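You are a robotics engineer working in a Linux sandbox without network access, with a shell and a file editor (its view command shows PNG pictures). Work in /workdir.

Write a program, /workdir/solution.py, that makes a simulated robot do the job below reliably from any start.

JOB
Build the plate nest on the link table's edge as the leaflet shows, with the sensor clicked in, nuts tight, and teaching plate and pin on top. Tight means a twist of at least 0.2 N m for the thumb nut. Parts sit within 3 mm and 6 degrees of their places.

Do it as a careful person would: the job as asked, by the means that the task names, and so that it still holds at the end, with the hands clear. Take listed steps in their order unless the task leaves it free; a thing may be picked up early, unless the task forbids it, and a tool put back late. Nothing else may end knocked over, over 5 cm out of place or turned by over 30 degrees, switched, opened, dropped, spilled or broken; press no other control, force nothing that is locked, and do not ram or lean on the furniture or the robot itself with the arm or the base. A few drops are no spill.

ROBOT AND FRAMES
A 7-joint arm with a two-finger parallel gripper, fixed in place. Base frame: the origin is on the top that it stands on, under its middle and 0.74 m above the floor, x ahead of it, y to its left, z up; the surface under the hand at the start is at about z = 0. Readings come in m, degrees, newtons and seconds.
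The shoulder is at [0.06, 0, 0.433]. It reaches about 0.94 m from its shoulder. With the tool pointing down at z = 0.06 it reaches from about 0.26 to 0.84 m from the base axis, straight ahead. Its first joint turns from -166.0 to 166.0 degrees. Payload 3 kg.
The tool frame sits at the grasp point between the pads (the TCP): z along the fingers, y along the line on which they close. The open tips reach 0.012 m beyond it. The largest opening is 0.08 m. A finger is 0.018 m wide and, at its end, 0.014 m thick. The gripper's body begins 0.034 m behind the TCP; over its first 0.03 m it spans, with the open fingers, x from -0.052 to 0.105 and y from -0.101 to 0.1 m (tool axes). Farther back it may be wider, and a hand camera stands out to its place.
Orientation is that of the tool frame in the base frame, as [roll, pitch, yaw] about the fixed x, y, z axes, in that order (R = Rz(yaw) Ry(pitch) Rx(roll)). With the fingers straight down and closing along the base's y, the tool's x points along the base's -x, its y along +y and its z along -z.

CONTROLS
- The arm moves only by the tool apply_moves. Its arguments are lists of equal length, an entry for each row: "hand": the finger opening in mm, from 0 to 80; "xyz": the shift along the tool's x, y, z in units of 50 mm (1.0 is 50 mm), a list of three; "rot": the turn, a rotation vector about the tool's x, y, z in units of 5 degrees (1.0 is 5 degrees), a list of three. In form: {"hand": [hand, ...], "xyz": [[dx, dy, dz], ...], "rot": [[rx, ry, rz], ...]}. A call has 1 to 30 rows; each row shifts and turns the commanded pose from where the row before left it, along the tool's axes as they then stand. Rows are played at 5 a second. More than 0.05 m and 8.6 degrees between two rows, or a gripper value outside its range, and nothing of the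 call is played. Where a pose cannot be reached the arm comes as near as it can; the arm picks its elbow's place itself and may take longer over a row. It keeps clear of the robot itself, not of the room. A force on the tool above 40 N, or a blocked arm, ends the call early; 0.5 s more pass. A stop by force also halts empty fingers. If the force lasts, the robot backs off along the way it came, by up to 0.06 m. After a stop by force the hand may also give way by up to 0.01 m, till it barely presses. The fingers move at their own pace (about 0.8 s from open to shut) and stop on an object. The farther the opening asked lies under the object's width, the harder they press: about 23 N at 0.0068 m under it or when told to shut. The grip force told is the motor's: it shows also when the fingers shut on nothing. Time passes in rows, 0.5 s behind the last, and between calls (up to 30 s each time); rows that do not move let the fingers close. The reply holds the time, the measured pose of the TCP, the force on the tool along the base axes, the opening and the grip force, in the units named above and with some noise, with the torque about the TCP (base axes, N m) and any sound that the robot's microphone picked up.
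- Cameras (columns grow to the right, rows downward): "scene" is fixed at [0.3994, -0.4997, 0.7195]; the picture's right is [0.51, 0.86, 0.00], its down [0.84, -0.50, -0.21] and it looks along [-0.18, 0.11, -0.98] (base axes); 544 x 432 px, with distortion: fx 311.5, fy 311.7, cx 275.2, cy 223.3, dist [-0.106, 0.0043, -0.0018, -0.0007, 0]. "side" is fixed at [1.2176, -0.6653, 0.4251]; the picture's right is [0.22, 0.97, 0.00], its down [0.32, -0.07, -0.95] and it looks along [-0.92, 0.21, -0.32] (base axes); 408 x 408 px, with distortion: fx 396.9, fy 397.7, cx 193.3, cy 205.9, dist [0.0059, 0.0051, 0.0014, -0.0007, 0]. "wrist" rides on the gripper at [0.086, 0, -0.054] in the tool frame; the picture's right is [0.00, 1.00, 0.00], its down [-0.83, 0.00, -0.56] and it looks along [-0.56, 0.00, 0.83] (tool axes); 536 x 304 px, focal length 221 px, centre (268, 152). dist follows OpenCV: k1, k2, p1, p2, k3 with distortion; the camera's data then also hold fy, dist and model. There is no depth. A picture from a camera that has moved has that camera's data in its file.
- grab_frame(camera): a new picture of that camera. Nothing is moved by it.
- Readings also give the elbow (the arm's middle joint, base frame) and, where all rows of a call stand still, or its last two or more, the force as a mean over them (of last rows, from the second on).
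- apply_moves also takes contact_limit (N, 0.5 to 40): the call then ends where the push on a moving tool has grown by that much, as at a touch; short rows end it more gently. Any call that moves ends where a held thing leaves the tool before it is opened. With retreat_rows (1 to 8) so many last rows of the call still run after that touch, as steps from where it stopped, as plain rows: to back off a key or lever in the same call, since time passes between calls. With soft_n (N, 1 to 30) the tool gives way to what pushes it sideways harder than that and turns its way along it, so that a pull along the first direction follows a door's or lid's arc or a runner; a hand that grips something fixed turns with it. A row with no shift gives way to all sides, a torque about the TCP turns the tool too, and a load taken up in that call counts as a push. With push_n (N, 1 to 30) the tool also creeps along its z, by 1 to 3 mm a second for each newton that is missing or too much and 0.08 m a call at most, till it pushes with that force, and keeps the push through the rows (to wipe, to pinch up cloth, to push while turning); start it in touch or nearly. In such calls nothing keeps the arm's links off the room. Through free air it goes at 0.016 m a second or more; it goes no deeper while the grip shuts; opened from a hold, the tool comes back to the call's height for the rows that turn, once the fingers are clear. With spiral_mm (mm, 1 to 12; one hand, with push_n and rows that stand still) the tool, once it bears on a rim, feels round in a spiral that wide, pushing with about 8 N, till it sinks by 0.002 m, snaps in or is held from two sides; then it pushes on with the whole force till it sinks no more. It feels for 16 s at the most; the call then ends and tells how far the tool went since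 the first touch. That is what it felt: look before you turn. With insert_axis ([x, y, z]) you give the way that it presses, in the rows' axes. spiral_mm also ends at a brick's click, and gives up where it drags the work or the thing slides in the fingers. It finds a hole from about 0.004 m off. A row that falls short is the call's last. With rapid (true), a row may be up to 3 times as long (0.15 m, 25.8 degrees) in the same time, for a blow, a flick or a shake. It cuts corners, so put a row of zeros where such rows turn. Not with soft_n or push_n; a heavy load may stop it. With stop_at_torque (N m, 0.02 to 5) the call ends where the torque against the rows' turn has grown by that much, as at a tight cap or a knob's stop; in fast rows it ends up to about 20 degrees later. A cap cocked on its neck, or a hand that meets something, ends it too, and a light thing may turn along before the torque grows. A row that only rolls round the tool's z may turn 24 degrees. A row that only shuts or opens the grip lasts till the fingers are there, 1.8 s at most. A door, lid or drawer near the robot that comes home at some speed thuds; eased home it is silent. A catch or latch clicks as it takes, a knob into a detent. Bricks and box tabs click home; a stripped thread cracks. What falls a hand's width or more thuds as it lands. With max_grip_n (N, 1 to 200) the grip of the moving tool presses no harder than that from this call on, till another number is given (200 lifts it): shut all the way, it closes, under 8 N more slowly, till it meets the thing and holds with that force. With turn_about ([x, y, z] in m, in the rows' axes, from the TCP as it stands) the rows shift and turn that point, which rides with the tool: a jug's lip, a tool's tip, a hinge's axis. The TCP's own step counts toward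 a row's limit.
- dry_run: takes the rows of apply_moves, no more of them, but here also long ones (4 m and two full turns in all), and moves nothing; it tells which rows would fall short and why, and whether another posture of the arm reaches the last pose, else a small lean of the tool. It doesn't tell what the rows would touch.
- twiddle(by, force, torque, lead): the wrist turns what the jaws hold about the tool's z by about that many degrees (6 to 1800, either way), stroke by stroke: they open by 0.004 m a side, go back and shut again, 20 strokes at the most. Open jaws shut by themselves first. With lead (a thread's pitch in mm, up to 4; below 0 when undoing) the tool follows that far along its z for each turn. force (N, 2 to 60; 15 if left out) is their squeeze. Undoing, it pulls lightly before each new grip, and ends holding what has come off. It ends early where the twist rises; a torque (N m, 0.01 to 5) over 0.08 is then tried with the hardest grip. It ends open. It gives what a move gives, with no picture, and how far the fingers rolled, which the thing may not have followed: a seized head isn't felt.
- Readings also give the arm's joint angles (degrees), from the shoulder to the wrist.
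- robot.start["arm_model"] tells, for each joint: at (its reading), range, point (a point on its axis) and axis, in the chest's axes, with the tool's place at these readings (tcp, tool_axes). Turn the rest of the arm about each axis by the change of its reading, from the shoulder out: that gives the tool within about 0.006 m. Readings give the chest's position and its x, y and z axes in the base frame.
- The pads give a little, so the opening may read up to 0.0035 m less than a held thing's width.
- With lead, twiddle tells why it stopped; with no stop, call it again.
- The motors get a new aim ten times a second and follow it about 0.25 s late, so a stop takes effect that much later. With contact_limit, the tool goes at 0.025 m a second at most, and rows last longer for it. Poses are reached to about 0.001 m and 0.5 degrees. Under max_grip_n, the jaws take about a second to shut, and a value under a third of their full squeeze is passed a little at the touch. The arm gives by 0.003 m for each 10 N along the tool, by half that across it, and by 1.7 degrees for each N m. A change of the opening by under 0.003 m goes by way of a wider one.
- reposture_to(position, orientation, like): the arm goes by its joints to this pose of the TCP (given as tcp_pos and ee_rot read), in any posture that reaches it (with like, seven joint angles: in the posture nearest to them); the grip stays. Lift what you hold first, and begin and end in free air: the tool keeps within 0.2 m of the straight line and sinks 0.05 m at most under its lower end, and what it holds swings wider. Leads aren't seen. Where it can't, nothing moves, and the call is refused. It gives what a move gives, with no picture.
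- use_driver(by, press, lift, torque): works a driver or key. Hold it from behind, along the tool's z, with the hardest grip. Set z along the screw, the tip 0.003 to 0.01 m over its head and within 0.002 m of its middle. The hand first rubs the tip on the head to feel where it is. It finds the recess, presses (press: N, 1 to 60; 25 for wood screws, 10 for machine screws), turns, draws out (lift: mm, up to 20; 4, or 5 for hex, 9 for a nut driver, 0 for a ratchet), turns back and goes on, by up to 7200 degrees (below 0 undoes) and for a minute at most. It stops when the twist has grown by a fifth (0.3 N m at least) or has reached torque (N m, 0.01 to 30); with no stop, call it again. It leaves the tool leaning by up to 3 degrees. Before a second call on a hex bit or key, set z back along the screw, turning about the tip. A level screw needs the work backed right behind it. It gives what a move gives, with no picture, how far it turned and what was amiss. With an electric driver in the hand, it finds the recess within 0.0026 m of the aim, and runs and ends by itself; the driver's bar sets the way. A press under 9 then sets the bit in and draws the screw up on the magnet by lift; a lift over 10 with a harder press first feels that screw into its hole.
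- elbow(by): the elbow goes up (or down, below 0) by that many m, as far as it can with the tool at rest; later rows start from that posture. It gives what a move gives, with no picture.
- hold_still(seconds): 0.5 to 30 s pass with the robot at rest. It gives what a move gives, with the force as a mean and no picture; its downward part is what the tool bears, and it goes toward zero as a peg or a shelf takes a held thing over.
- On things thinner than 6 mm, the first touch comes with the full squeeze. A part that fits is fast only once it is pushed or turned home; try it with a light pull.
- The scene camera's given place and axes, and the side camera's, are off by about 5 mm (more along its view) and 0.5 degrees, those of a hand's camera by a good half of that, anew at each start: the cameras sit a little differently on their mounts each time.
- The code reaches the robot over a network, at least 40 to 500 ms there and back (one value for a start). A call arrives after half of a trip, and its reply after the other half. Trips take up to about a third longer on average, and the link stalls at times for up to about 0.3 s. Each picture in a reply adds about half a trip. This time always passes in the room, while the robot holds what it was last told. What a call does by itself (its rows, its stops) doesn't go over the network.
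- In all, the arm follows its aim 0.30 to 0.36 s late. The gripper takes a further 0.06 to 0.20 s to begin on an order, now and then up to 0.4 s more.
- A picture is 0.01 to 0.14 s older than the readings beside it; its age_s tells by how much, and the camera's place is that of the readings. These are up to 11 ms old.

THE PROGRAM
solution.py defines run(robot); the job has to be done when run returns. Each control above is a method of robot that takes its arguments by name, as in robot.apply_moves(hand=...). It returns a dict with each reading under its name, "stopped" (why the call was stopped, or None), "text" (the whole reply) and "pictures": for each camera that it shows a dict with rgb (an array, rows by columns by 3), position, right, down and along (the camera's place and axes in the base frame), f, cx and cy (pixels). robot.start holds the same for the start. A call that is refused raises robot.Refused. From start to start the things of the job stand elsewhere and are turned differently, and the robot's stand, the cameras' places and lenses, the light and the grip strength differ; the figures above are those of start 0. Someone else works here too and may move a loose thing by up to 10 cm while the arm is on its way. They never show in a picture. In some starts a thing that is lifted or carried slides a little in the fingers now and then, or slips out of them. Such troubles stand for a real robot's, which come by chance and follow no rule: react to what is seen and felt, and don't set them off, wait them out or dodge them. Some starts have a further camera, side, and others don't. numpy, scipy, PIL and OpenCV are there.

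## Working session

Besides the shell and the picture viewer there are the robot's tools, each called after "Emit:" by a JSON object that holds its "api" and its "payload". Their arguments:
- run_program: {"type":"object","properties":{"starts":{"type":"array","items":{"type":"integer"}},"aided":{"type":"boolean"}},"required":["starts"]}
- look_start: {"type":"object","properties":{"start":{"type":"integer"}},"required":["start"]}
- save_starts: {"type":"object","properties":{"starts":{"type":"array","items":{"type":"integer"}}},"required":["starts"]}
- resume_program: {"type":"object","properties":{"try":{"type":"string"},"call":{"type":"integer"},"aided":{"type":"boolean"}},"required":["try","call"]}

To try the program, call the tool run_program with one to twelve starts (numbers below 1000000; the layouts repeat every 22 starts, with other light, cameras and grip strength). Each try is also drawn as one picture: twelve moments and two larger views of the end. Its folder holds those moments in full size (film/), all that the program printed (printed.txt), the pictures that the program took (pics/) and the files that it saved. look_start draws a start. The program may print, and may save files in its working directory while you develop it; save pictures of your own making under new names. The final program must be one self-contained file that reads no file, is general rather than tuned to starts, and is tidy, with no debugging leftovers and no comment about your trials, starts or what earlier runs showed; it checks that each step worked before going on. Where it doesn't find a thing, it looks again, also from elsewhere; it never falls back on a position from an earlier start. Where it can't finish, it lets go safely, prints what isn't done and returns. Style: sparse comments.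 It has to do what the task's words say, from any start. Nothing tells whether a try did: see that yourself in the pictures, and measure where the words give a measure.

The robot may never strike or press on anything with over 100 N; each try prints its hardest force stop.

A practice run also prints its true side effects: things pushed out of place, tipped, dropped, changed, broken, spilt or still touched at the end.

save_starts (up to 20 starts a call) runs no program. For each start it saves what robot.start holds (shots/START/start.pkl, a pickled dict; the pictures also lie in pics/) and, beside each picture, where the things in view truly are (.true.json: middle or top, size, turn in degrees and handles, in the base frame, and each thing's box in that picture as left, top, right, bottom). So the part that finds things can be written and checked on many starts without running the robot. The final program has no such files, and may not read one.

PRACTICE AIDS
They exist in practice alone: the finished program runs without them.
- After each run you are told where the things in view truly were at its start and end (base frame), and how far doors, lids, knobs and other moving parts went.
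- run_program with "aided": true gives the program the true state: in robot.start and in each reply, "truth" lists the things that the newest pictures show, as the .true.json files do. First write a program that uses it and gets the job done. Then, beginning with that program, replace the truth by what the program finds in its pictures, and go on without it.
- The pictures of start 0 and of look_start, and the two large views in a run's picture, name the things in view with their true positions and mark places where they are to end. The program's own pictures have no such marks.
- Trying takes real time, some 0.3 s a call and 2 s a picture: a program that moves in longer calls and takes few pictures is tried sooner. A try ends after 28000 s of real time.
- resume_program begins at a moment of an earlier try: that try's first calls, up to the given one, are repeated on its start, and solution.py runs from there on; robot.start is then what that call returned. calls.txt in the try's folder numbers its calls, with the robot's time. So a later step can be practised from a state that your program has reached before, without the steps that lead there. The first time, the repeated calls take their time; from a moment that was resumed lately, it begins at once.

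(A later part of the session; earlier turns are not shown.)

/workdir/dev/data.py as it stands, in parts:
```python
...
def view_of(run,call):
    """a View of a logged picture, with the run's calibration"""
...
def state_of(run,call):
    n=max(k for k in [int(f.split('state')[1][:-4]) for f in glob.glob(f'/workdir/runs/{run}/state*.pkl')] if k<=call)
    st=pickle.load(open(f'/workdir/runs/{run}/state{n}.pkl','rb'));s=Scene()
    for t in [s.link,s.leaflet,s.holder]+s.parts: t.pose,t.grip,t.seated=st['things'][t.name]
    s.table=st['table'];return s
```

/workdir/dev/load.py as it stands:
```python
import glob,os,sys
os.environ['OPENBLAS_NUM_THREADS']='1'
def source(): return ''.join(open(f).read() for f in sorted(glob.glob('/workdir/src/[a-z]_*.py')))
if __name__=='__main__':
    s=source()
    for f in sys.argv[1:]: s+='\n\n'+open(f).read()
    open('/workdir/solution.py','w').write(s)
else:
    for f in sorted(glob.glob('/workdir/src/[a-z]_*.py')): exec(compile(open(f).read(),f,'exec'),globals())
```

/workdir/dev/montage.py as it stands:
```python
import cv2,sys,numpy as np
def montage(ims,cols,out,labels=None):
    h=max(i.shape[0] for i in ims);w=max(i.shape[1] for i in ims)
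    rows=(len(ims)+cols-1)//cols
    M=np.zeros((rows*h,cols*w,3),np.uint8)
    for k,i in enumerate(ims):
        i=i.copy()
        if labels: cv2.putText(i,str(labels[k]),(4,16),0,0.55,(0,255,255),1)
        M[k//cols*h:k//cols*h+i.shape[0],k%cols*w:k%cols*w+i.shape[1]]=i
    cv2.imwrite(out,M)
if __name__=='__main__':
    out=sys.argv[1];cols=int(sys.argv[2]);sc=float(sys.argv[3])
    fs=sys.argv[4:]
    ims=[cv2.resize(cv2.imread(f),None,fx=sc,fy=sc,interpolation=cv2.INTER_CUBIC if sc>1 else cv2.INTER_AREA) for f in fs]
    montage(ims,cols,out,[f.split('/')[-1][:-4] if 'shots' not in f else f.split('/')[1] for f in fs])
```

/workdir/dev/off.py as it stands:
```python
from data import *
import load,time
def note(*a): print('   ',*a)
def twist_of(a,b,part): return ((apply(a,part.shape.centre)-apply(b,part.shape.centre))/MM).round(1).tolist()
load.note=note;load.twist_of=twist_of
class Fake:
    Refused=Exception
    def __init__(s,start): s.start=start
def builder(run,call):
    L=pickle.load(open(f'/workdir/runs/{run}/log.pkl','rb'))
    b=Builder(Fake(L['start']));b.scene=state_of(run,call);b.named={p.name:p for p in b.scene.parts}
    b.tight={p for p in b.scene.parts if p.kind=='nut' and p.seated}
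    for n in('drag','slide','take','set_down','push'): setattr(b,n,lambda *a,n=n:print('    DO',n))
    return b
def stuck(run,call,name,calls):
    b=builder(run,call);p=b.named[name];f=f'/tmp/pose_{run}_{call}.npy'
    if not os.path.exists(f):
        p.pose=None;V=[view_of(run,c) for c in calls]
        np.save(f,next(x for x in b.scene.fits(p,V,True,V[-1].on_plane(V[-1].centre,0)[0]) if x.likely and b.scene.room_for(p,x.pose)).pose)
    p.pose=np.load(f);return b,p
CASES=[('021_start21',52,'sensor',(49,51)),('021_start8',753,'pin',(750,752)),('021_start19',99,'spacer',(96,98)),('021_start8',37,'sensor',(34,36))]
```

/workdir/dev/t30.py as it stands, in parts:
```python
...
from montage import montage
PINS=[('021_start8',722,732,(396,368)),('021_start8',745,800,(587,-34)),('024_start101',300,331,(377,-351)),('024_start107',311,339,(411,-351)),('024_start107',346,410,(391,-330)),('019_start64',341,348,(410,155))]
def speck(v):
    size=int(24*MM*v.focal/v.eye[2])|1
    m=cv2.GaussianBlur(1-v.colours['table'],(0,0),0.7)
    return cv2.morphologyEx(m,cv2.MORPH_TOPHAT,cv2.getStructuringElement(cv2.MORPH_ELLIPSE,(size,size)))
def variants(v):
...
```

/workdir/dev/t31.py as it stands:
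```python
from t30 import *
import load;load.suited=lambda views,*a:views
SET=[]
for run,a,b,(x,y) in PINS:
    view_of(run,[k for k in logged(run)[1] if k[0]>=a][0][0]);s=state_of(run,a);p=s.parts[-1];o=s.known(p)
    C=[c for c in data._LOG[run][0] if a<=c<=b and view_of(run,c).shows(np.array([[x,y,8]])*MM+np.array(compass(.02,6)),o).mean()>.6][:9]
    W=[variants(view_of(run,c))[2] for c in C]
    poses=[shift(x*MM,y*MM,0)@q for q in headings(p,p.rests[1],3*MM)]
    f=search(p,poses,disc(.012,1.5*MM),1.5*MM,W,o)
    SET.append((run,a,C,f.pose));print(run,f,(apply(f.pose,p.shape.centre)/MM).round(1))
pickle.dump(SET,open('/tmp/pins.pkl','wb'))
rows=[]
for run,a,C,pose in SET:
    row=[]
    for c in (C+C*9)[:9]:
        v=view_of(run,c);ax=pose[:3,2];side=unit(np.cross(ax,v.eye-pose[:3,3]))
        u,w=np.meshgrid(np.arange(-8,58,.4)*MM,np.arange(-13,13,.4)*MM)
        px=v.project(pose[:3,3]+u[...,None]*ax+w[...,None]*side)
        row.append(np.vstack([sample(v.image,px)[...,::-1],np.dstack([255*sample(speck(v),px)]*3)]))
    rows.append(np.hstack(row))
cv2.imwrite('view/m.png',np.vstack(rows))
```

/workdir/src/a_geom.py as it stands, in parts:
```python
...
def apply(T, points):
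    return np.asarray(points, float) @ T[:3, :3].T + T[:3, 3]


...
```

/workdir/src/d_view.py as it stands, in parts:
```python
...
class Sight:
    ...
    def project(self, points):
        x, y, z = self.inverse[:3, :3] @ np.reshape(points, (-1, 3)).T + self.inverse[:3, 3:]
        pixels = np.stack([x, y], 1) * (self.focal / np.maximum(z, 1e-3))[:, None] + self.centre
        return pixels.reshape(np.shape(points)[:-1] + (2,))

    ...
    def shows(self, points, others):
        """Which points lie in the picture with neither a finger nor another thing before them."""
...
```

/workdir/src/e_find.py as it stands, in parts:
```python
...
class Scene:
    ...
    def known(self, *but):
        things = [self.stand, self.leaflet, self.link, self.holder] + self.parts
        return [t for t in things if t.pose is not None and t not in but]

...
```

```bash
cd /workdir && for s in 101 107 110 100; do echo == $s; grep -nE "TROUBLE|STOP apply_moves.*(40|force)|SLID|GONE|OUT|NUDGE|PLAN" runs/024_start$s/notes.txt | cut -c1-190 | head -60; done
```

```text
== 101
22:[22] PLAN sensor 0.5 ((0, 0, 0), 0.0)
31:[40] PLAN spacer 0.7 ((0, 0, 0), 0.0)
40:[55] PLAN deck 1.2 ((0, 0, 0), 0.0)
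44:[65] grip SLID e0.04 [-0.1, 0.0, 0.0, -0.0, -0.1, 0.1] e0.03 [-0.2, -0.1, 1.8, -0.1, 0.5, 0.0] e0.34 [-0.4, -0.2, -1.4, 0.1, 12.0, 0.2]
53:[73] PLAN first nut 2.6 ((20, 0, 0), 0.0)
79:[142] PLAN second nut 0.4 ((0, 0, 0), 0.0)
118:[220] PLAN red guide 0.6 ((0, 0, 0), 0.0)
120:[223] TROUBLE the red guide is not where it was
123:[226] PLAN red guide inf None
124:[226] OUT red guide 7.1 (False, (45, -11, 0), 0.0) None
129:[237] TROUBLE the arm was stopped on its way
132:[242] PLAN red guide 7.5 ((-34, 11, 0), 0.0)
133:[242] OUT red guide 3.7 (False, (-34, 0, 0), 0.0) None
138:[255] STOP apply_moves stopped in row 8: the force on the tool changed by as much as was asked; the commanded pose now lies on the row's line, as far along as the 
140:[257] PLAN red guide 0.5 ((0, 0, 0), 0.0)
149:[274] PLAN first black guide 0.8 ((0, 0, 0), 0.0)
158:[290] PLAN second black guide 0.6 ((0, 0, 0), 0.0)
162:[300] TROUBLE the second black guide has left the fingers
168:[307] PLAN second black guide inf None
169:[307] OUT second black guide inf None None
170:[307] OUT pin 6.8 (False, (37, -6, 0), 0.0) None
172:[310] TROUBLE the pin is not where it was
180:[327] PLAN second black guide inf None
181:[327] OUT second black guide inf None None
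182:[327] OUT pin inf None None
183:[327] PLAN second black guide inf None
184:[327] OUT second black guide inf None None
185:[327] OUT pin inf None None
186:[327] NUDGE second black guide None (44, array([0.0125, 0.0625, 0.    ]))
191:[340] PLAN second black guide inf None
192:[340] OUT second black guide 7.1 (True, (20, 0, 0), 0.0) None
194:[343] TROUBLE the second black guide is not where it was
197:[346] PLAN second black guide 6.9 ((-34, 4, 0), 0.0)
202:[359] grip SLID e0.54 [0.2, -0.0, -0.1, -0.3, 0.2, 0.4] e0.63 [-3.6, 0.1, 2.6, -0.5, -0.0, 0.2] e0.63 [-3.4, 0.0, 3.0, -0.3, 1.5, 0.2]
209:[366] PLAN third black guide 1.8 ((10, 0, 0), 0.0)
218:[381] PLAN plate 2.5 ((20, 0, 0), 0.0)
220:[386] STOP apply_moves stopped in row 3: the force on the tool changed by as much as was asked; the commanded pose now lies on the row's line, as far along as the 
221:[386] TROUBLE the plate could not be got at
224:[391] PLAN plate 2.6 ((-20, 0, 0), 0.0)
232:[408] PLAN pin inf None
233:[408] OUT pin 8.6 (True, (38, 0, 0), 0.0) None
235:[413] TROUBLE the pin is not where it was
252:[450] PLAN pin inf None
253:[450] OUT pin inf None None
254:[450] PLAN pin inf None
255:[450] OUT pin inf None None
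256:[450] NUDGE pin None None
257:[450] TROUBLE the pin cannot be reached
261:[454] PLAN pin inf None
262:[454] OUT pin inf None None
263:[454] NUDGE pin None None
264:[454] TROUBLE the pin cannot be reached
293:[525] PLAN pin inf None
294:[525] OUT pin 9.7 (True, (45, 0, 0), 0.0) None
299:[536] TROUBLE the arm was stopped on its way
315:[579] PLAN pin inf None
316:[579] OUT pin inf None None
317:[579] NUDGE pin None None
318:[579] TROUBLE the pin cannot be reached
322:[583] PLAN pin inf None
== 107
19:[15] PLAN sensor 1.6 ((0, 0, 0), 0.0)
28:[31] PLAN spacer 0.9 ((0, 0, 0), 0.0)
37:[46] PLAN deck 0.7 ((0, 0, 0), 0.0)
46:[62] PLAN first nut 0.3 ((0, 0, 0), 0.0)
77:[134] PLAN second nut 0.4 ((0, 0, 0), 0.0)
108:[207] PLAN red guide 0.8 ((0, 0, 0), 0.0)
117:[223] PLAN first black guide 1.9 ((10, 0, 0), 0.0)
126:[239] PLAN second black guide 0.7 ((0, 0, 0), 0.0)
135:[255] PLAN third black guide 0.7 ((0, 0, 0), 0.0)
143:[272] PLAN plate 1.2 ((10, 0, 0), 0.0)
145:[277] STOP apply_moves stopped in row 3: the force on the tool changed by as much as was asked; the commanded pose now lies on the row's line, as far along as the 
146:[277] TROUBLE the plate could not be got at
149:[281] PLAN plate 1.4 ((10, 0, 0), 0.0)
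158:[297] PLAN pin 0.6 ((0, 0, 0), 0.0)
162:[308] TROUBLE the pin has left the fingers
177:[335] PLAN pin inf None
178:[335] OUT pin inf None None
179:[335] PLAN pin inf None
180:[335] OUT pin inf None None
181:[335] NUDGE pin None (44, array([0.00681818, 0.06136364, 0.        ]))
196:[373] PLAN pin inf None
197:[373] OUT pin inf None None
198:[373] NUDGE pin None None
199:[373] TROUBLE the pin cannot be reached
203:[377] PLAN pin inf None
204:[377] OUT pin inf None None
205:[377] NUDGE pin None None
206:[377] TROUBLE the pin cannot be reached
210:[381] PLAN pin inf None
211:[381] OUT pin inf None None
212:[381] NUDGE pin None None
213:[381] TROUBLE the pin cannot be reached
226:[406] PLAN pin inf None
227:[406] OUT pin inf None None
228:[406] NUDGE pin None None
229:[406] TROUBLE the pin cannot be reached
242:[429] PLAN pin inf None
243:[429] OUT pin inf None None
244:[429] NUDGE pin None None
245:[429] TROUBLE the pin cannot be reached
253:[443] PLAN pin inf None
254:[443] OUT pin inf None None
255:[443] NUDGE pin None None
256:[443] TROUBLE the pin cannot be reached
261:[449] PLAN pin inf None
262:[449] OUT pin inf None None
263:[449] NUDGE pin None (44, array([0.        , 0.06346154, 0.        ]))
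265:[453] TROUBLE the pin is not where it was
277:[484] PLAN pin inf None
278:[484] OUT pin inf None None
279:[484] NUDGE pin None None
280:[484] TROUBLE the pin cannot be reached
292:[507] PLAN pin inf None
293:[507] OUT pin inf None None
294:[507] NUDGE pin None None
295:[507] TROUBLE the pin cannot be reached
304:[524] PLAN pin inf None
305:[524] OUT pin inf None None
306:[524] NUDGE pin None None
307:[524] TROUBLE the pin cannot be reached
== 110
19:[15] OUT deck inf None ('drag', ((-56.7, -40, 5), (np.float64(-1.0), np.float64(6.123233995736766e-17), np.float64(0.0)), 10, 0, 0), [-137.5, -87.5, 0.0, -0.0, -0.0, 30.0])
25:[26] OUT first nut 3.6 (False, (20, -3, 0), 0.0) None
30:[40] STOP apply_moves stopped in row 7: the force on the tool changed by as much as was asked; the commanded pose now lies on the row's line, as far along as the 
32:[42] PLAN sensor 0.4 ((0, 0, 0), 0.0)
41:[59] PLAN spacer 0.5 ((0, 0, 0), 0.0)
50:[74] PLAN deck 0.6 ((0, 0, 0), 0.0)
61:[93] PLAN first nut 0.4 ((0, 0, 0), 0.0)
65:[100] TROUBLE the first nut has left the fingers
68:[105] PLAN first nut 0.4 ((0, 0, 0), 0.0)
99:[177] PLAN second nut 0.4 ((0, 0, 0), 0.0)
102:[184] STOP apply_moves stopped in row 1: the force on the tool passed its limit at 40 N (the readings are from after the stop); the commanded pose is now the measu
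104:[185] TROUBLE the second nut was missed
107:[189] PLAN second nut 0.4 ((0, 0, 0), 0.0)
138:[261] PLAN red guide 0.9 ((0, 0, 0), 0.0)
147:[279] PLAN first black guide 0.6 ((0, 0, 0), 0.0)
156:[294] PLAN second black guide 2.8 ((-20, 0, 0), 0.0)
160:[301] TROUBLE the second black guide has left the fingers
163:[306] PLAN second black guide inf None
164:[306] OUT second black guide 9.2 (False, (-34, 11, 0), 0.0) None
166:[309] PLAN second black guide inf None
167:[309] OUT second black guide inf None None
168:[309] PLAN second black guide inf None
169:[309] OUT second black guide inf None None
170:[309] NUDGE second black guide None (30, array([0.0375, 0.05  , 0.    ]))
175:[321] PLAN second black guide inf None
176:[321] OUT second black guide inf None None
177:[321] NUDGE second black guide None None
178:[321] TROUBLE the second black guide cannot be reached
181:[323] PLAN second black guide inf None
182:[323] OUT second black guide inf None None
183:[323] NUDGE second black guide None None
184:[323] TROUBLE the second black guide cannot be reached
187:[325] PLAN second black guide inf None
188:[325] OUT second black guide inf None None
189:[325] NUDGE second black guide None None
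190:[325] TROUBLE the second black guide cannot be reached
209:[369] PLAN second black guide inf None
210:[369] OUT second black guide 5.6 (True, (0, 0, 0), 0.0) None
212:[373] TROUBLE the second black guide is not where it was
215:[376] PLAN second black guide 6.3 ((38, -4, 0), 0.0)
217:[379] TROUBLE the second black guide is not where it was
248:[455] PLAN second black guide 11.6 ((-34, 11, 0), 0.0)
249:[455] OUT second black guide 7.1 (False, (-34, 0, 0), 0.0) None
251:[458] TROUBLE the second black guide is not where it was
== 100
21:[20] OUT first black guide 2.7 (False, (10, -4, 0), 0.0) None
26:[33] STOP apply_moves stopped in row 8: the force on the tool changed by as much as was asked; the commanded pose now lies on the row's line, as far along as the 
28:[35] PLAN sensor 0.7 ((0, 0, 0), 0.0)
37:[50] PLAN spacer 2.0 ((0, 0, 0), 0.0)
41:[60] grip SLID e0.04 [0.2, -0.2, 0.2, -0.0, -0.3, 0.0] e0.65 [-0.1, 0.1, 4.4, -0.1, -0.1, -0.3] e0.65 [-0.0, 0.1, 4.3, -0.1, -0.1, -0.3]
48:[67] PLAN deck 0.8 ((0, 0, 0), 0.0)
57:[82] PLAN first nut 0.4 ((0, 0, 0), 0.0)
61:[89] TROUBLE the first nut has left the fingers
64:[94] PLAN first nut 0.4 ((0, 0, 0), 0.0)
68:[105] grip SLID e0.35 [1.4, 0.1, 0.5, -0.1, -0.4, 0.0] e0.53 [0.1, 0.1, 1.9, -0.1, 0.6, 0.0] e0.55 [-0.2, 0.0, 2.2, -0.1, 0.7, -0.0]
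92:[165] PLAN second nut 0.7 ((0, 0, 0), 0.0)
97:[176] TROUBLE the arm was stopped on its way
100:[181] PLAN second nut 0.7 ((0, 0, 0), 0.0)
102:[184] PLAN second nut 0.8 ((0, 0, 0), 0.0)
129:[251] PLAN red guide 3.8 ((30, 0, 0), 0.0)
137:[268] PLAN first black guide 0.7 ((0, 0, 0), 0.0)
145:[285] PLAN second black guide 2.1 ((10, 0, 0), 0.0)
150:[294] TROUBLE the arm was stopped on its way
155:[299] PLAN second black guide inf None
156:[299] OUT second black guide 11.3 (True, (45, 0, 0), 0.0) None
161:[313] STOP apply_moves stopped in row 8: the force on the tool changed by as much as was asked; the commanded pose now lies on the row's line, as far along as the 
163:[319] PLAN second black guide 9.6 ((30, -11, 0), 0.0)
164:[319] OUT second black guide inf None None
172:[337] PLAN third black guide 0.9 ((0, 0, 0), 0.0)
181:[355] PLAN plate 0.3 ((0, 0, 0), 0.0)
189:[369] TROUBLE the plate does not go in
195:[376] TROUBLE the plate does not go in
198:[383] STOP apply_moves stopped in row 12: the force on the tool changed by as much as was asked; the commanded pose now lies on the row's line, as far along as the
200:[385] PLAN plate 0.4 ((0, 0, 0), 0.0)
208:[399] TROUBLE the plate does not go in
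214:[407] TROUBLE the plate does not go in
217:[415] STOP apply_moves stopped in row 12: the force on the tool changed by as much as was asked; the commanded pose now lies on the row's line, as far along as the
219:[417] PLAN plate 0.4 ((0, 0, 0), 0.0)
221:[420] PLAN plate 0.4 ((0, 0, 0), 0.0)
229:[432] TROUBLE the plate does not go in
232:[439] STOP apply_moves stopped in row 12: the force on the tool changed by as much as was asked; the commanded pose now lies on the row's line, as far along as the
234:[441] PLAN plate 0.4 ((0, 0, 0), 0.0)
242:[454] TROUBLE the plate does not go in
248:[462] TROUBLE the plate does not go in
251:[470] STOP apply_moves stopped in row 12: the force on the tool changed by as much as was asked; the commanded pose now lies on the row's line, as far along as the
253:[472] PLAN plate 0.4 ((0, 0, 0), 0.0)
257:[483] grip SLID e0.15 [0.4, -0.1, -0.3, 0.5, -0.0, 0.6] e0.27 [0.2, -0.1, 5.2, 0.8, 0.1, 0.5] e0.29 [0.3, -0.1, 5.1, 1.0, 0.1, 0.8]
263:[488] TROUBLE the plate does not go in
269:[495] TROUBLE the plate does not go in
272:[502] STOP apply_moves stopped in row 12: the force on the tool changed by as much as was asked; the commanded pose now lies on the row's line, as far along as the
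274:[504] PLAN plate 0.4 ((0, 0, 0), 0.0)
276:[507] PLAN plate 0.4 ((0, 0, 0), 0.0)
284:[519] TROUBLE the plate does not go in
287:[523] TROUBLE the arm was stopped on its way
290:[528] PLAN plate 0.4 ((0, 0, 0), 0.0)
298:[541] TROUBLE the plate does not go in
301:[548] STOP apply_moves stopped in row 8: the force on the tool changed by as much as was asked; the commanded pose now lies on the row's line, as far along as the 
303:[550] PLAN plate 0.4 ((0, 0, 0), 0.0)
311:[563] TROUBLE the plate does not go in
317:[571] TROUBLE the plate does not go in
320:[579] STOP apply_moves stopped in row 12: the force on the tool changed by as much as was asked; the commanded pose now lies on the row's line, as far along as the
322:[581] PLAN plate 0.5 ((0, 0, 0), 0.0)
326:[589] TROUBLE the plate has left the fingers
329:[594] PLAN plate 0.5 ((0, 0, 0), 0.0)
337:[607] TROUBLE the plate does not go in
```

```bash
cd /workdir && for s in 102 103 104 105 106 108 109 111; do echo == $s; grep -E "TROUBLE|SLID|GONE|NUDGE" runs/024_start$s/notes.txt | cut -c1-150 | head -20; done
```

```text
== 102
[42] NUDGE third black guide None None
[100] TROUBLE the first nut has left the fingers
[262] TROUBLE the arm was stopped on its way
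[333] NUDGE third black guide None (44, array([0.065625, 0.      , 0.      ]))
[337] TROUBLE the third black guide is not where it was
== 103
[77] grip SLID e0.28 [0.7, 0.1, 0.7, 0.1, 1.0, 0.0] e0.71 [0.2, -0.0, 2.6, 0.1, -0.4, -0.0] e0.71 [0.3, -0.0, 2.6, 0.1, -0.4, -0.0]
[161] TROUBLE the second nut has left the fingers
== 104
[72] TROUBLE the first nut has left the fingers
[91] grip SLID e0.22 [0.6, 0.1, 0.5, -0.0, -0.3, -0.0] e0.43 [-2.4, -0.1, 3.5, 0.0, -0.1, 0.0] e0.42 [-2.9, -0.0, 3.5, -0.0, -3.3, -0.0]
== 105
== 106
== 108
[17] NUDGE deck None (44, array([-0.0125,  0.025 ,  0.    ]))
[313] TROUBLE the third black guide lies another way round
== 109
== 111
[45] grip SLID e0.22 [0.5, -0.1, 0.3, 0.0, 0.4, 0.0] e0.41 [-0.9, -0.0, 2.8, -0.1, 1.7, -0.0] e0.41 [-3.2, 0.1, 4.6, 0.2, 3.9, 0.1]
[82] TROUBLE the arm was stopped on its way
[93] TROUBLE the first nut has left the fingers
```

```bash
cd /workdir && sed -n 218,226p runs/024_start101/notes.txt | cut -c1-260; sed -n 143,152p runs/024_start107/notes.txt | cut -c1-260; sed -n 99,109p runs/024_start110/notes.txt | cut -c1-260; grep -n "passed its limit" runs/024_start10*/notes.txt runs/024_start11*/notes.txt | cut -c1-120; cat dev/calls.py; python3 dev/calls.py 024_start101 382 391; python3 dev/calls.py 024_start107 273 283;  python3 dev/calls.py 024_start110 178 190
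```

```text
[381] PLAN plate 2.5 ((20, 0, 0), 0.0)
[385] hover plate e0.83 c0.97 px794 at [ 222.5 -100.1   -0. ] up1.00 1 [-0.8 -0.8 -0. ]
[386] STOP apply_moves stopped in row 3: the force on the tool changed by as much as was asked; the commanded pose now lies on the row's line, as far along as the 
[386] TROUBLE the plate could not be got at
[388] plate e0.83 c0.97 px794 at [ 222.5 -100.1   -0. ] up1.00
[391] plate e0.82 c0.98 px1244 at [ 222.5 -100.1   -0. ] up1.00
[391] PLAN plate 2.6 ((-20, 0, 0), 0.0)
[394] hover plate e0.64 c0.97 px1076 at [221.7 -99.9  -0. ] up1.00 1 [-0.8  0.2  0. ]
[396] at plate e0.55 c0.97 px2518 at [221.9 -99.9   0.3] up1.00 [0.2 0.  0.3] arm [ 0.2 -0.5  0.2]
[272] PLAN plate 1.2 ((10, 0, 0), 0.0)
[276] hover plate e0.57 c0.97 px1042 at [ 266.2 -104.7   -0. ] up1.00 1 [-0.7 -0.7 -0. ]
[277] STOP apply_moves stopped in row 3: the force on the tool changed by as much as was asked; the commanded pose now lies on the row's line, as far along as the 
[277] TROUBLE the plate could not be got at
[278] plate e0.58 c0.97 px1046 at [ 266.2 -104.8   -0. ] up1.00
[281] plate e0.61 c0.98 px1493 at [ 266.3 -104.3   -0. ] up1.00
[281] PLAN plate 1.4 ((10, 0, 0), 0.0)
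[285] hover plate e0.73 c0.97 px1018 at [ 266.2 -104.5   -0. ] up1.00 1 [-0.  -0.2 -0. ]
[287] at plate e0.64 c0.99 px2360 at [ 266.2 -104.6   -0.5] up1.00 [-0.  -0.  -0.5] arm [-0.1 -0.4 -0.7]
[288] gap 27.1 26.4
[177] PLAN second nut 0.4 ((0, 0, 0), 0.0)
[181] hover second nut e0.48 c0.97 px207 at [ 203.1 -486.5    0. ] up1.00 1 [-0.6  0.9  0. ]
[183] at second nut e0.48 c0.99 px523 at [ 2.031e+02 -4.868e+02 -1.000e-01] up1.00 [ 0.  -0.3 -0.1] arm [-1.1  0.5  1.9]
[184] STOP apply_moves stopped in row 1: the force on the tool passed its limit at 40 N (the readings are from after the stop); the commanded pose is now the measu
[184] gap 36.6
[185] TROUBLE the second nut was missed
[185] second nut e0.48 c0.99 px523 at [ 203.1 -486.8   -0. ] up1.00
[189] second nut e0.40 c0.75 px654 at [ 203.  -486.8   -0. ] up1.00
[189] PLAN second nut 0.4 ((0, 0, 0), 0.0)
[192] hover second nut e0.60 c0.97 px201 at [ 204.1 -489.1   -0. ] up1.00 1 [ 1.1 -2.3  0. ]
[194] at second nut e0.54 c0.98 px517 at [ 2.041e+02 -4.888e+02 -4.000e-01] up1.00 [ 0.1  0.3 -0.4] arm [1.7 1.2 0.9]
runs/024_start107/notes.txt:319:[537] STOP apply_moves stopped in row 5: the force on the tool passed its limit at 55 N 
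runs/024_start110/notes.txt:102:[184] STOP apply_moves stopped in row 1: the force on the tool passed its limit at 40 N 
from data import *
import sys
np.set_printoptions(suppress=True,linewidth=200)
L=pickle.load(open(f'/workdir/runs/{sys.argv[1]}/log.pkl','rb'))['log']
for a in sys.argv[2:]:
  lo,hi=(a.split('-')*2)[:2]
  for i in range(int(lo),int(hi)+1):
    n,kw,r,t=L[i-1]
    if n=='grab_frame' or isinstance(r,str): print(i,n,r if isinstance(r,str) else '');continue
    T=reading_pose(r)
    print(i,n[:6],len(kw.get('hand',[])),{k:v for k,v in kw.items() if k not in('hand','xyz','rot','position','orientation','like','insert_axis')},f"t{r['time']:.1f}",(T[:3,3]/MM).round(1),'z',T[:3,2].round(2),'F',r['ft_force'],'T',r['wrist_torque'],'gap',round(r['finger_gap']/MM,1),r.get('heard',''),(r['stopped'] or '')[:60])
382 apply_ 1 {} t1255.9 [ 332.3 -410.6  149.6] z [ 0.17 -0.   -0.99] F [0.2, 0.2, -0.1] T [-0.02, -0.05, 0.02] gap 41.3  
391 grab_frame 
273 apply_ 1 {} t671.7 [ 388.7 -457.1  146.6] z [ 0.01 -0.   -1.  ] F [-0.3, 0.7, 0.3] T [-0.02, -0.03, 0.0] gap 41.7  
283 repost 0 {} t718.7 [293.7 -54.2 133.5] z [-0.29 -0.01 -0.96] F [0.4, -0.6, 0.3] T [0.0, -0.01, -0.01] gap 41.4  
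178 apply_ 1 {} t406.9 [ 272.6 -349.2  145.4] z [-0.  0. -1.] F [0.2, 0.4, 0.7] T [0.02, -0.04, -0.02] gap 39.8  
190 apply_ 1 {} t431.7 [ 233.5 -531.    92.2] z [-0.25  0.43 -0.87] F [-0.3, 0.4, -0.4] T [0.0, 0.01, 0.03] gap 39.7  
```

```bash
cd /workdir && python3 dev/calls.py 024_start101 382-397; python3 dev/calls.py 024_start107 273-288;  python3 dev/calls.py 024_start110 178-196; python3 dev/calls.py 024_start107 530-540; sed -n 312,325p runs/024_start107/notes.txt | cut -c1-200
```

```text
382 apply_ 1 {} t1255.9 [ 332.3 -410.6  149.6] z [ 0.17 -0.   -0.99] F [0.2, 0.2, -0.1] T [-0.02, -0.05, 0.02] gap 41.3  
383 repost 0 {} t1259.0 [ 292.7 -153.2  150.3] z [-0.22  0.26 -0.94] F [-0.4, 0.3, 0.8] T [0.01, -0.01, 0.03] gap 41.3  
384 apply_ 5 {} t1261.0 [ 237.7 -115.7   84.4] z [-0.22  0.26 -0.94] F [0.5, 0.1, 0.9] T [-0.02, 0.0, -0.01] gap 41.3  
385 grab_frame 
386 apply_ 3 {'contact_limit': 6} t1265.7 [ 223.5 -100.3   22.6] z [-0.22  0.26 -0.94] F [0.7, 0.8, 0.2] T [0.01, 0.01, 0.02] gap 41.3  stopped in row 3: the force on the tool changed by as much a
387 apply_ 2 {} t1267.0 [ 228.7 -106.2   45. ] z [-0.21  0.26 -0.94] F [-0.2, -0.6, 0.3] T [-0.03, -0.01, -0.01] gap 41.3  
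388 apply_ 2 {} t1268.3 [ 234.2 -113.8   69.3] z [-0.22  0.26 -0.94] F [0.5, 0.4, 0.1] T [-0.01, 0.0, -0.01] gap 41.3  
389 apply_ 2 {} t1270.8 [ 233.3 -113.   118.5] z [-0.21  0.26 -0.94] F [0.6, 0.3, -0.2] T [0.02, 0.01, 0.0] gap 79.8  
390 repost 0 {} t1272.6 [ 257.6 -152.9  192. ] z [-0.25  0.44 -0.87] F [0.5, -0.2, -0.4] T [0.06, 0.02, -0.02] gap 79.8  
391 grab_frame 
392 apply_ 1 {} t1294.2 [ 257.7 -152.7  191.8] z [-0.25  0.43 -0.87] F [1.0, -0.1, 0.4] T [-0.01, -0.01, 0.02] gap 41.7  
393 repost 0 {} t1299.3 [245.4 -96.5  84.8] z [-0.34 -0.05 -0.94] F [-0.1, -0.3, -0.4] T [0.0, 0.02, 0.02] gap 41.7  
394 grab_frame 
395 apply_ 3 {'contact_limit': 6} t1303.8 [222.8 -99.2  23.5] z [-0.34 -0.06 -0.94] F [-0.2, 0.4, -0.4] T [0.0, 0.0, -0.01] gap 41.7  
396 grab_frame 
397 apply_ 2 {} t1305.9 [222.8 -99.4  23.8] z [-0.34 -0.06 -0.94] F [0.0, 0.7, -1.5] T [0.03, -0.04, 0.03] gap 26.8  
273 apply_ 1 {} t671.7 [ 388.7 -457.1  146.6] z [ 0.01 -0.   -1.  ] F [-0.3, 0.7, 0.3] T [-0.02, -0.03, 0.0] gap 41.7  
274 repost 0 {} t674.1 [ 335.6 -127.9  150.3] z [-0.17 -0.04 -0.99] F [0.0, -0.4, 0.5] T [0.03, 0.01, 0.0] gap 41.7  
275 apply_ 4 {} t675.9 [ 278.  -102.8   84.6] z [-0.17 -0.04 -0.99] F [0.5, -0.5, -0.5] T [-0.03, -0.02, 0.02] gap 41.7  
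276 grab_frame 
277 apply_ 3 {'contact_limit': 6} t680.6 [ 266.8 -106.    22. ] z [-0.17 -0.04 -0.99] F [0.7, 0.7, 0.0] T [0.03, 0.01, -0.01] gap 41.7  stopped in row 3: the force on the tool changed by as much a
278 apply_ 2 {} t682.0 [ 271.4 -105.6   45.9] z [-0.17 -0.04 -0.99] F [0.5, 0.0, 0.4] T [-0.03, 0.01, 0.01] gap 41.7  
279 apply_ 3 {} t684.8 [ 337.1 -137.3  117.8] z [-0.17 -0.04 -0.99] F [-0.6, -0.3, -0.2] T [0.0, 0.02, 0.01] gap 79.5  
280 repost 0 {} t686.8 [298.4 -53.5 192.9] z [-0.25 -0.43 -0.87] F [0.6, -0.8, -0.9] T [0.01, -0.04, 0.02] gap 79.5  
281 grab_frame 
282 apply_ 1 {} t716.9 [298.4 -53.5 192.9] z [-0.25 -0.43 -0.87] F [-0.6, -0.1, -0.2] T [0.01, -0.01, -0.01] gap 41.4  
283 repost 0 {} t718.7 [293.7 -54.2 133.5] z [-0.29 -0.01 -0.96] F [0.4, -0.6, 0.3] T [0.0, -0.01, -0.01] gap 41.4  
284 repost 0 {} t720.5 [ 274.4 -112.8   86.8] z [-0.12  0.13 -0.98] F [0.5, 0.4, -0.1] T [-0.02, 0.0, 0.03] gap 41.4  
285 grab_frame 
286 apply_ 3 {'contact_limit': 6} t725.1 [ 266.4 -105.3   23.6] z [-0.12  0.13 -0.98] F [0.7, 0.2, 0.0] T [-0.03, 0.0, -0.01] gap 41.4  
287 grab_frame 
288 apply_ 2 {} t727.8 [ 266.4 -105.3   23.7] z [-0.12  0.13 -0.98] F [-0.1, 0.3, -0.4] T [-0.03, -0.01, -0.04] gap 27.1  
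178 apply_ 1 {} t406.9 [ 272.6 -349.2  145.4] z [-0.  0. -1.] F [0.2, 0.4, 0.7] T [0.02, -0.04, -0.02] gap 39.8  
179 repost 0 {} t411.8 [ 204.3 -487.5  120. ] z [-0.    0.01 -1.  ] F [1.6, 0.6, 0.2] T [0.02, 0.01, 0.0] gap 39.8  
180 apply_ 3 {} t413.4 [ 203.4 -486.9   77.7] z [-0.    0.01 -1.  ] F [-0.5, 0.4, 0.1] T [0.01, -0.01, -0.01] gap 39.8  
181 grab_frame 
182 apply_ 3 {'contact_limit': 6} t417.8 [ 203.9 -487.4   12.4] z [-0.    0.01 -1.  ] F [-0.6, 2.6, 3.2] T [-0.01, -0.02, -0.02] gap 39.8  
183 grab_frame 
184 apply_ 2 {} t419.5 [ 203.6 -487.5   12.4] z [-0.    0.01 -1.  ] F [0.0, 0.6, 0.3] T [0.0, 0.02, 0.04] gap 36.6  stopped in row 1: the force on the tool passed its limit at 
185 apply_ 1 {} t421.3 [ 203.6 -487.5   12.4] z [-0.    0.01 -1.  ] F [0.6, -1.0, 0.5] T [-0.01, 0.0, -0.02] gap 39.6  
186 apply_ 3 {} t423.8 [ 203.7 -487.8  119.6] z [-0.    0.01 -1.  ] F [-0.1, -0.2, 0.7] T [-0.02, 0.0, -0.01] gap 79.6  
187 repost 0 {} t426.1 [ 233.5 -533.4  119.7] z [-0.25  0.43 -0.87] F [0.3, 0.6, -0.6] T [0.01, -0.03, -0.03] gap 79.6  
188 apply_ 3 {} t427.6 [ 232.9 -532.1   92.1] z [-0.25  0.43 -0.87] F [-0.3, 0.6, -0.6] T [-0.02, 0.01, 0.0] gap 79.6  
189 grab_frame 
190 apply_ 1 {} t431.7 [ 233.5 -531.    92.2] z [-0.25  0.43 -0.87] F [-0.3, 0.4, -0.4] T [0.0, 0.01, 0.03] gap 39.7  
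191 repost 0 {} t435.0 [ 203.  -486.5   78.9] z [-0. -0. -1.] F [-0.2, 0.3, 0.8] T [0.02, 0.03, 0.0] gap 39.7  
192 grab_frame 
193 apply_ 3 {'contact_limit': 6} t439.4 [ 202.  -488.9   13.4] z [ 0. -0. -1.] F [-0.5, 1.0, 0.4] T [-0.01, 0.0, 0.0] gap 39.7  
194 grab_frame 
195 apply_ 2 {} t441.8 [ 202.  -488.9   13.5] z [ 0. -0. -1.] F [0.1, -0.1, -0.5] T [0.01, 0.01, -0.02] gap 26.5  
196 apply_ 5 {} t443.8 [ 204.  -488.8   66.6] z [ 0. -0. -1.] F [-1.0, 0.0, -0.2] T [0.02, -0.01, -0.02] gap 26.5  
530 repost 0 {} t3460.3 [ 406.4 -540.8   79.5] z [-0.29  0.47 -0.83] F [-0.1, 0.2, 0.4] T [-0.01, -0.02, 0.02] gap 29.6  
531 grab_frame 
532 repost 0 {} t3470.5 [ 395.6 -551.5   81.3] z [-0.19  0.53 -0.83] F [0.2, -0.3, 0.5] T [0.03, -0.02, -0.01] gap 29.6  
533 grab_frame 
534 apply_ 3 {'contact_limit': 6} t3475.4 [ 382.3 -518.4   26.9] z [-0.18  0.54 -0.82] F [-0.1, 0.9, 0.4] T [0.01, 0.01, -0.02] gap 29.6  
535 grab_frame 
536 apply_ 2 {} t3482.4 [ 380.3 -523.    25.3] z [-0.18  0.52 -0.83] F [0.1, -14.2, -8.8] T [-0.34, 0.1, 0.19] gap 14.9  
537 apply_ 5 {} t3484.0 [ 383.2 -523.9   26. ] z [-0.18  0.54 -0.82] F [0.3, -2.4, -5.1] T [0.04, -0.03, -0.01] gap 4.9  stopped in row 5: the force on the tool passed its limit at 
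538 apply_ 2 {} t3485.4 [ 386.8 -536.7   47.3] z [-0.18  0.54 -0.82] F [0.3, 1.1, -1.0] T [0.01, 0.02, -0.01] gap 0.0  
539 apply_ 2 {} t3486.8 [ 392.2 -550.9   67.6] z [-0.18  0.54 -0.82] F [0.7, 0.3, -0.3] T [0.0, 0.03, -0.01] gap 0.0  
540 apply_ 2 {} t3488.4 [ 391.5 -551.5  119.8] z [-0.19  0.53 -0.83] F [-1.1, 0.1, -0.4] T [0.0, 0.0, 0.01] gap 79.8  
[528] OUT pin inf None None
[531] hover pin e0.36 c0.77 px38 at [ 364.3 -492.3    0.8] up0.74 1 [-1.9 -1.8  0. ]
[531] PLAN pin 7.1 ((-10, -6, 7), 0.0)
[531] OUT pin inf None None
[533] hover pin e0.22 c0.63 px76 at [ 364.9 -492.     0.8] up0.74 2 [0.6 0.2 0. ]
[535] at pin e0.22 c0.63 px78 at [ 365.  -491.9    0.8] up0.74 [0.  0.1 0. ] arm [-0.6 -1.4  0.3]
[536] gap 14.9 25.7
[537] STOP apply_moves stopped in row 5: the force on the tool passed its limit at 55 N (the readings are from after the stop); the commanded pose is now the measu
[537] TROUBLE the arm was stopped on its way
[542] pin e0.34 c0.63 px146 at [ 383.2 -537.3    7.9] up0.00
[544] pin e0.23 c0.81 px66 at [ 290.5 -465.1   52.8] up0.00
[547] pin e0.19 c0.91 px169 at [ 269.3 -422.6   52.8] up-0.00
[549] pin e0.26 c0.49 px34 at [ 398.3 -354.8   -0. ] up1.00
[556] pin e0.16 c0.91 px105 at [ 311.1 -314.5   52.8] up-0.00
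```

```bash
cd /workdir && sed -i "s/(391,-330)/(404,-314)/; s/int(24\*MM\*v.focal/int(19*MM*v.focal/; s/cv2.getStructuringElement(cv2.MORPH_ELLIPSE,(size,size))/np.ones((size,size),np.uint8)/" dev/t30.py && time python3 dev/t31.py
```

```text
021_start8 e0.23 c0.71 px1062 at [406.6 345.9   7.9] up-0.00 [395.8 368.1   7.9]
021_start8 e0.15 c0.50 px1286 at [602.2 -53.7   7.9] up-0.00 [587.  -34.2   7.9]
024_start101 e0.30 c0.72 px1401 at [ 375.8 -327.6    7.9] up0.00 [ 380.5 -351.9    7.9]
024_start107 e0.21 c0.72 px1268 at [ 425.8 -331.9    7.9] up0.00 [ 410.8 -351.6    7.9]
024_start107 e0.17 c0.72 px1236 at [ 417.4 -294.5    7.9] up-0.00 [ 404.1 -315.3    7.9]
019_start64 e0.39 c0.78 px449 at [424.  134.4   7.9] up-0.00 [409.4 154.4   7.9][ WARN:0@68.838] global loadsave.cpp:1063 imwrite_ Unsupported depth image for selected encoder is fallbacked to CV_8U.

real	1m9.448s
user	1m3.578s
sys	0m2.631s
```

View /workdir/view/m.png

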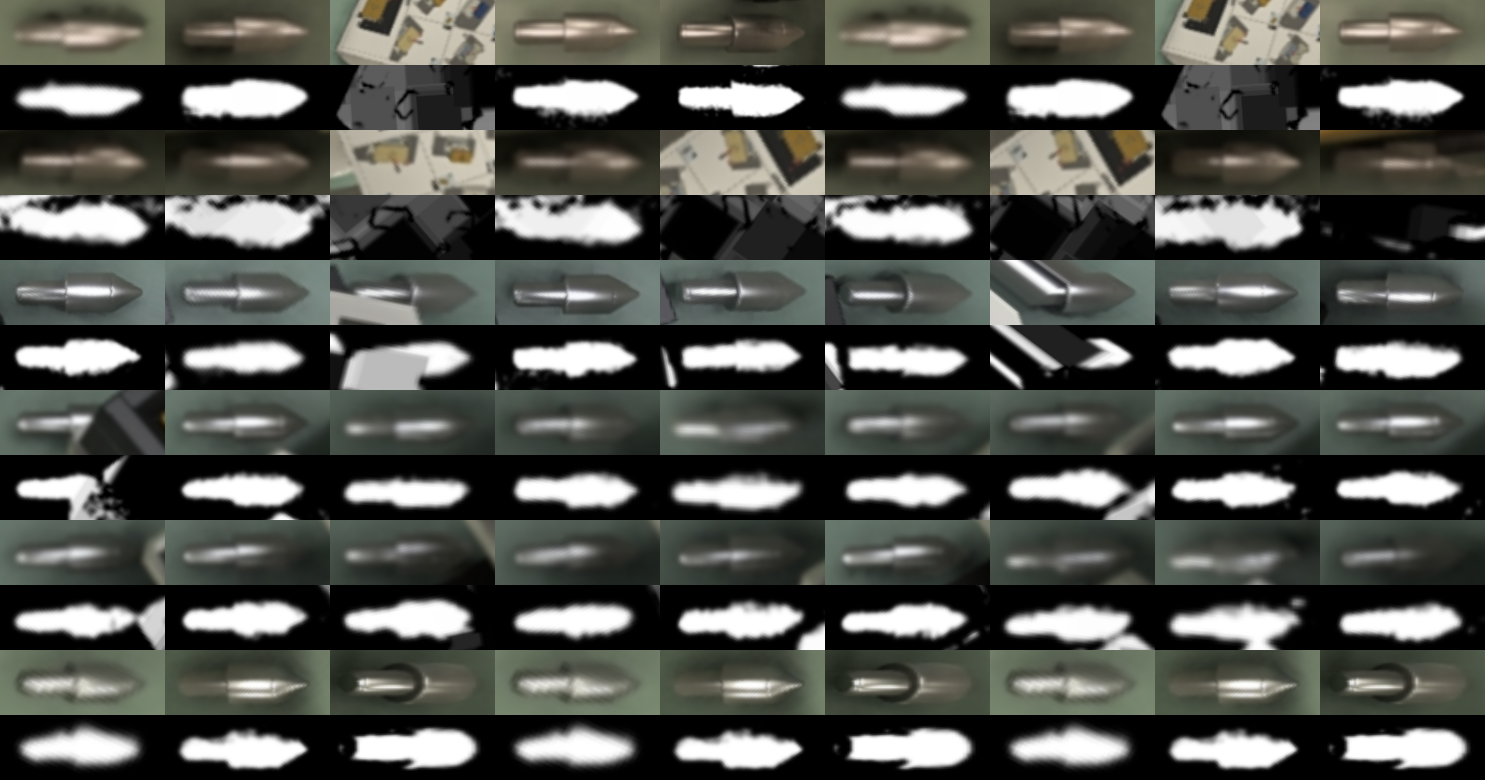

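```bash
cd /workdir && cat > dev/t32.py <<'E'
from t30 import *
SET=pickle.load(open('/tmp/pins.pkl','rb'))
run,a,C,pose=SET[0];s=state_of(run,a);p=s.parts[-1];o=s.known(p)
print(C,o,s.leaflet.pose.round(3))
ims=[]
for c in C:
    v=view_of(run,c);P=apply(pose,p.spots)
    print(c,v.eye.round(3),v.shows(P,o).mean(),v.project(P).mean(0),v.shows(P,[s.leaflet]).mean())
    im=np.ascontiguousarray(v.image[...,::-1].astype(np.uint8))
    for q in v.project(P): cv2.circle(im,tuple(map(int,q)),1,(0,0,255),-1)
    for q in v.project(apply(s.leaflet.pose,s.leaflet.shape.point)): cv2.circle(im,tuple(map(int,np.clip(q,-9,999))),1,(255,0,0),-1)
    ims.append(im)
montage(ims,3,'view/m.png',list(map(str,C)))
E
python3 dev/t32.py
```

```text
[724, 726, 727, 730, 732] [stand, leaflet, link table, parts holder, sensor, spacer, deck, first nut, second nut, red guide, first black guide, second black guide, third black guide, plate] [[-0.815 -0.579  0.     0.358]
 [ 0.579 -0.815  0.    -0.31 ]
 [ 0.     0.     1.     0.   ]
 [ 0.     0.     0.     1.   ]]
724 [0.217 0.36  0.227] 1.0 [322.37364222 181.09491085] 1.0
726 [0.399 0.36  0.196] 1.0 [269.48758099 126.8549808 ] 1.0
727 [0.399 0.36  0.196] 1.0 [277.26871868 190.9491615 ] 1.0
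730 [0.399 0.362 0.163] 1.0 [267.81022525 143.28978342] 1.0
732 [0.413 0.334 0.107] 1.0 [271.45830813 216.72203469] 1.0
```

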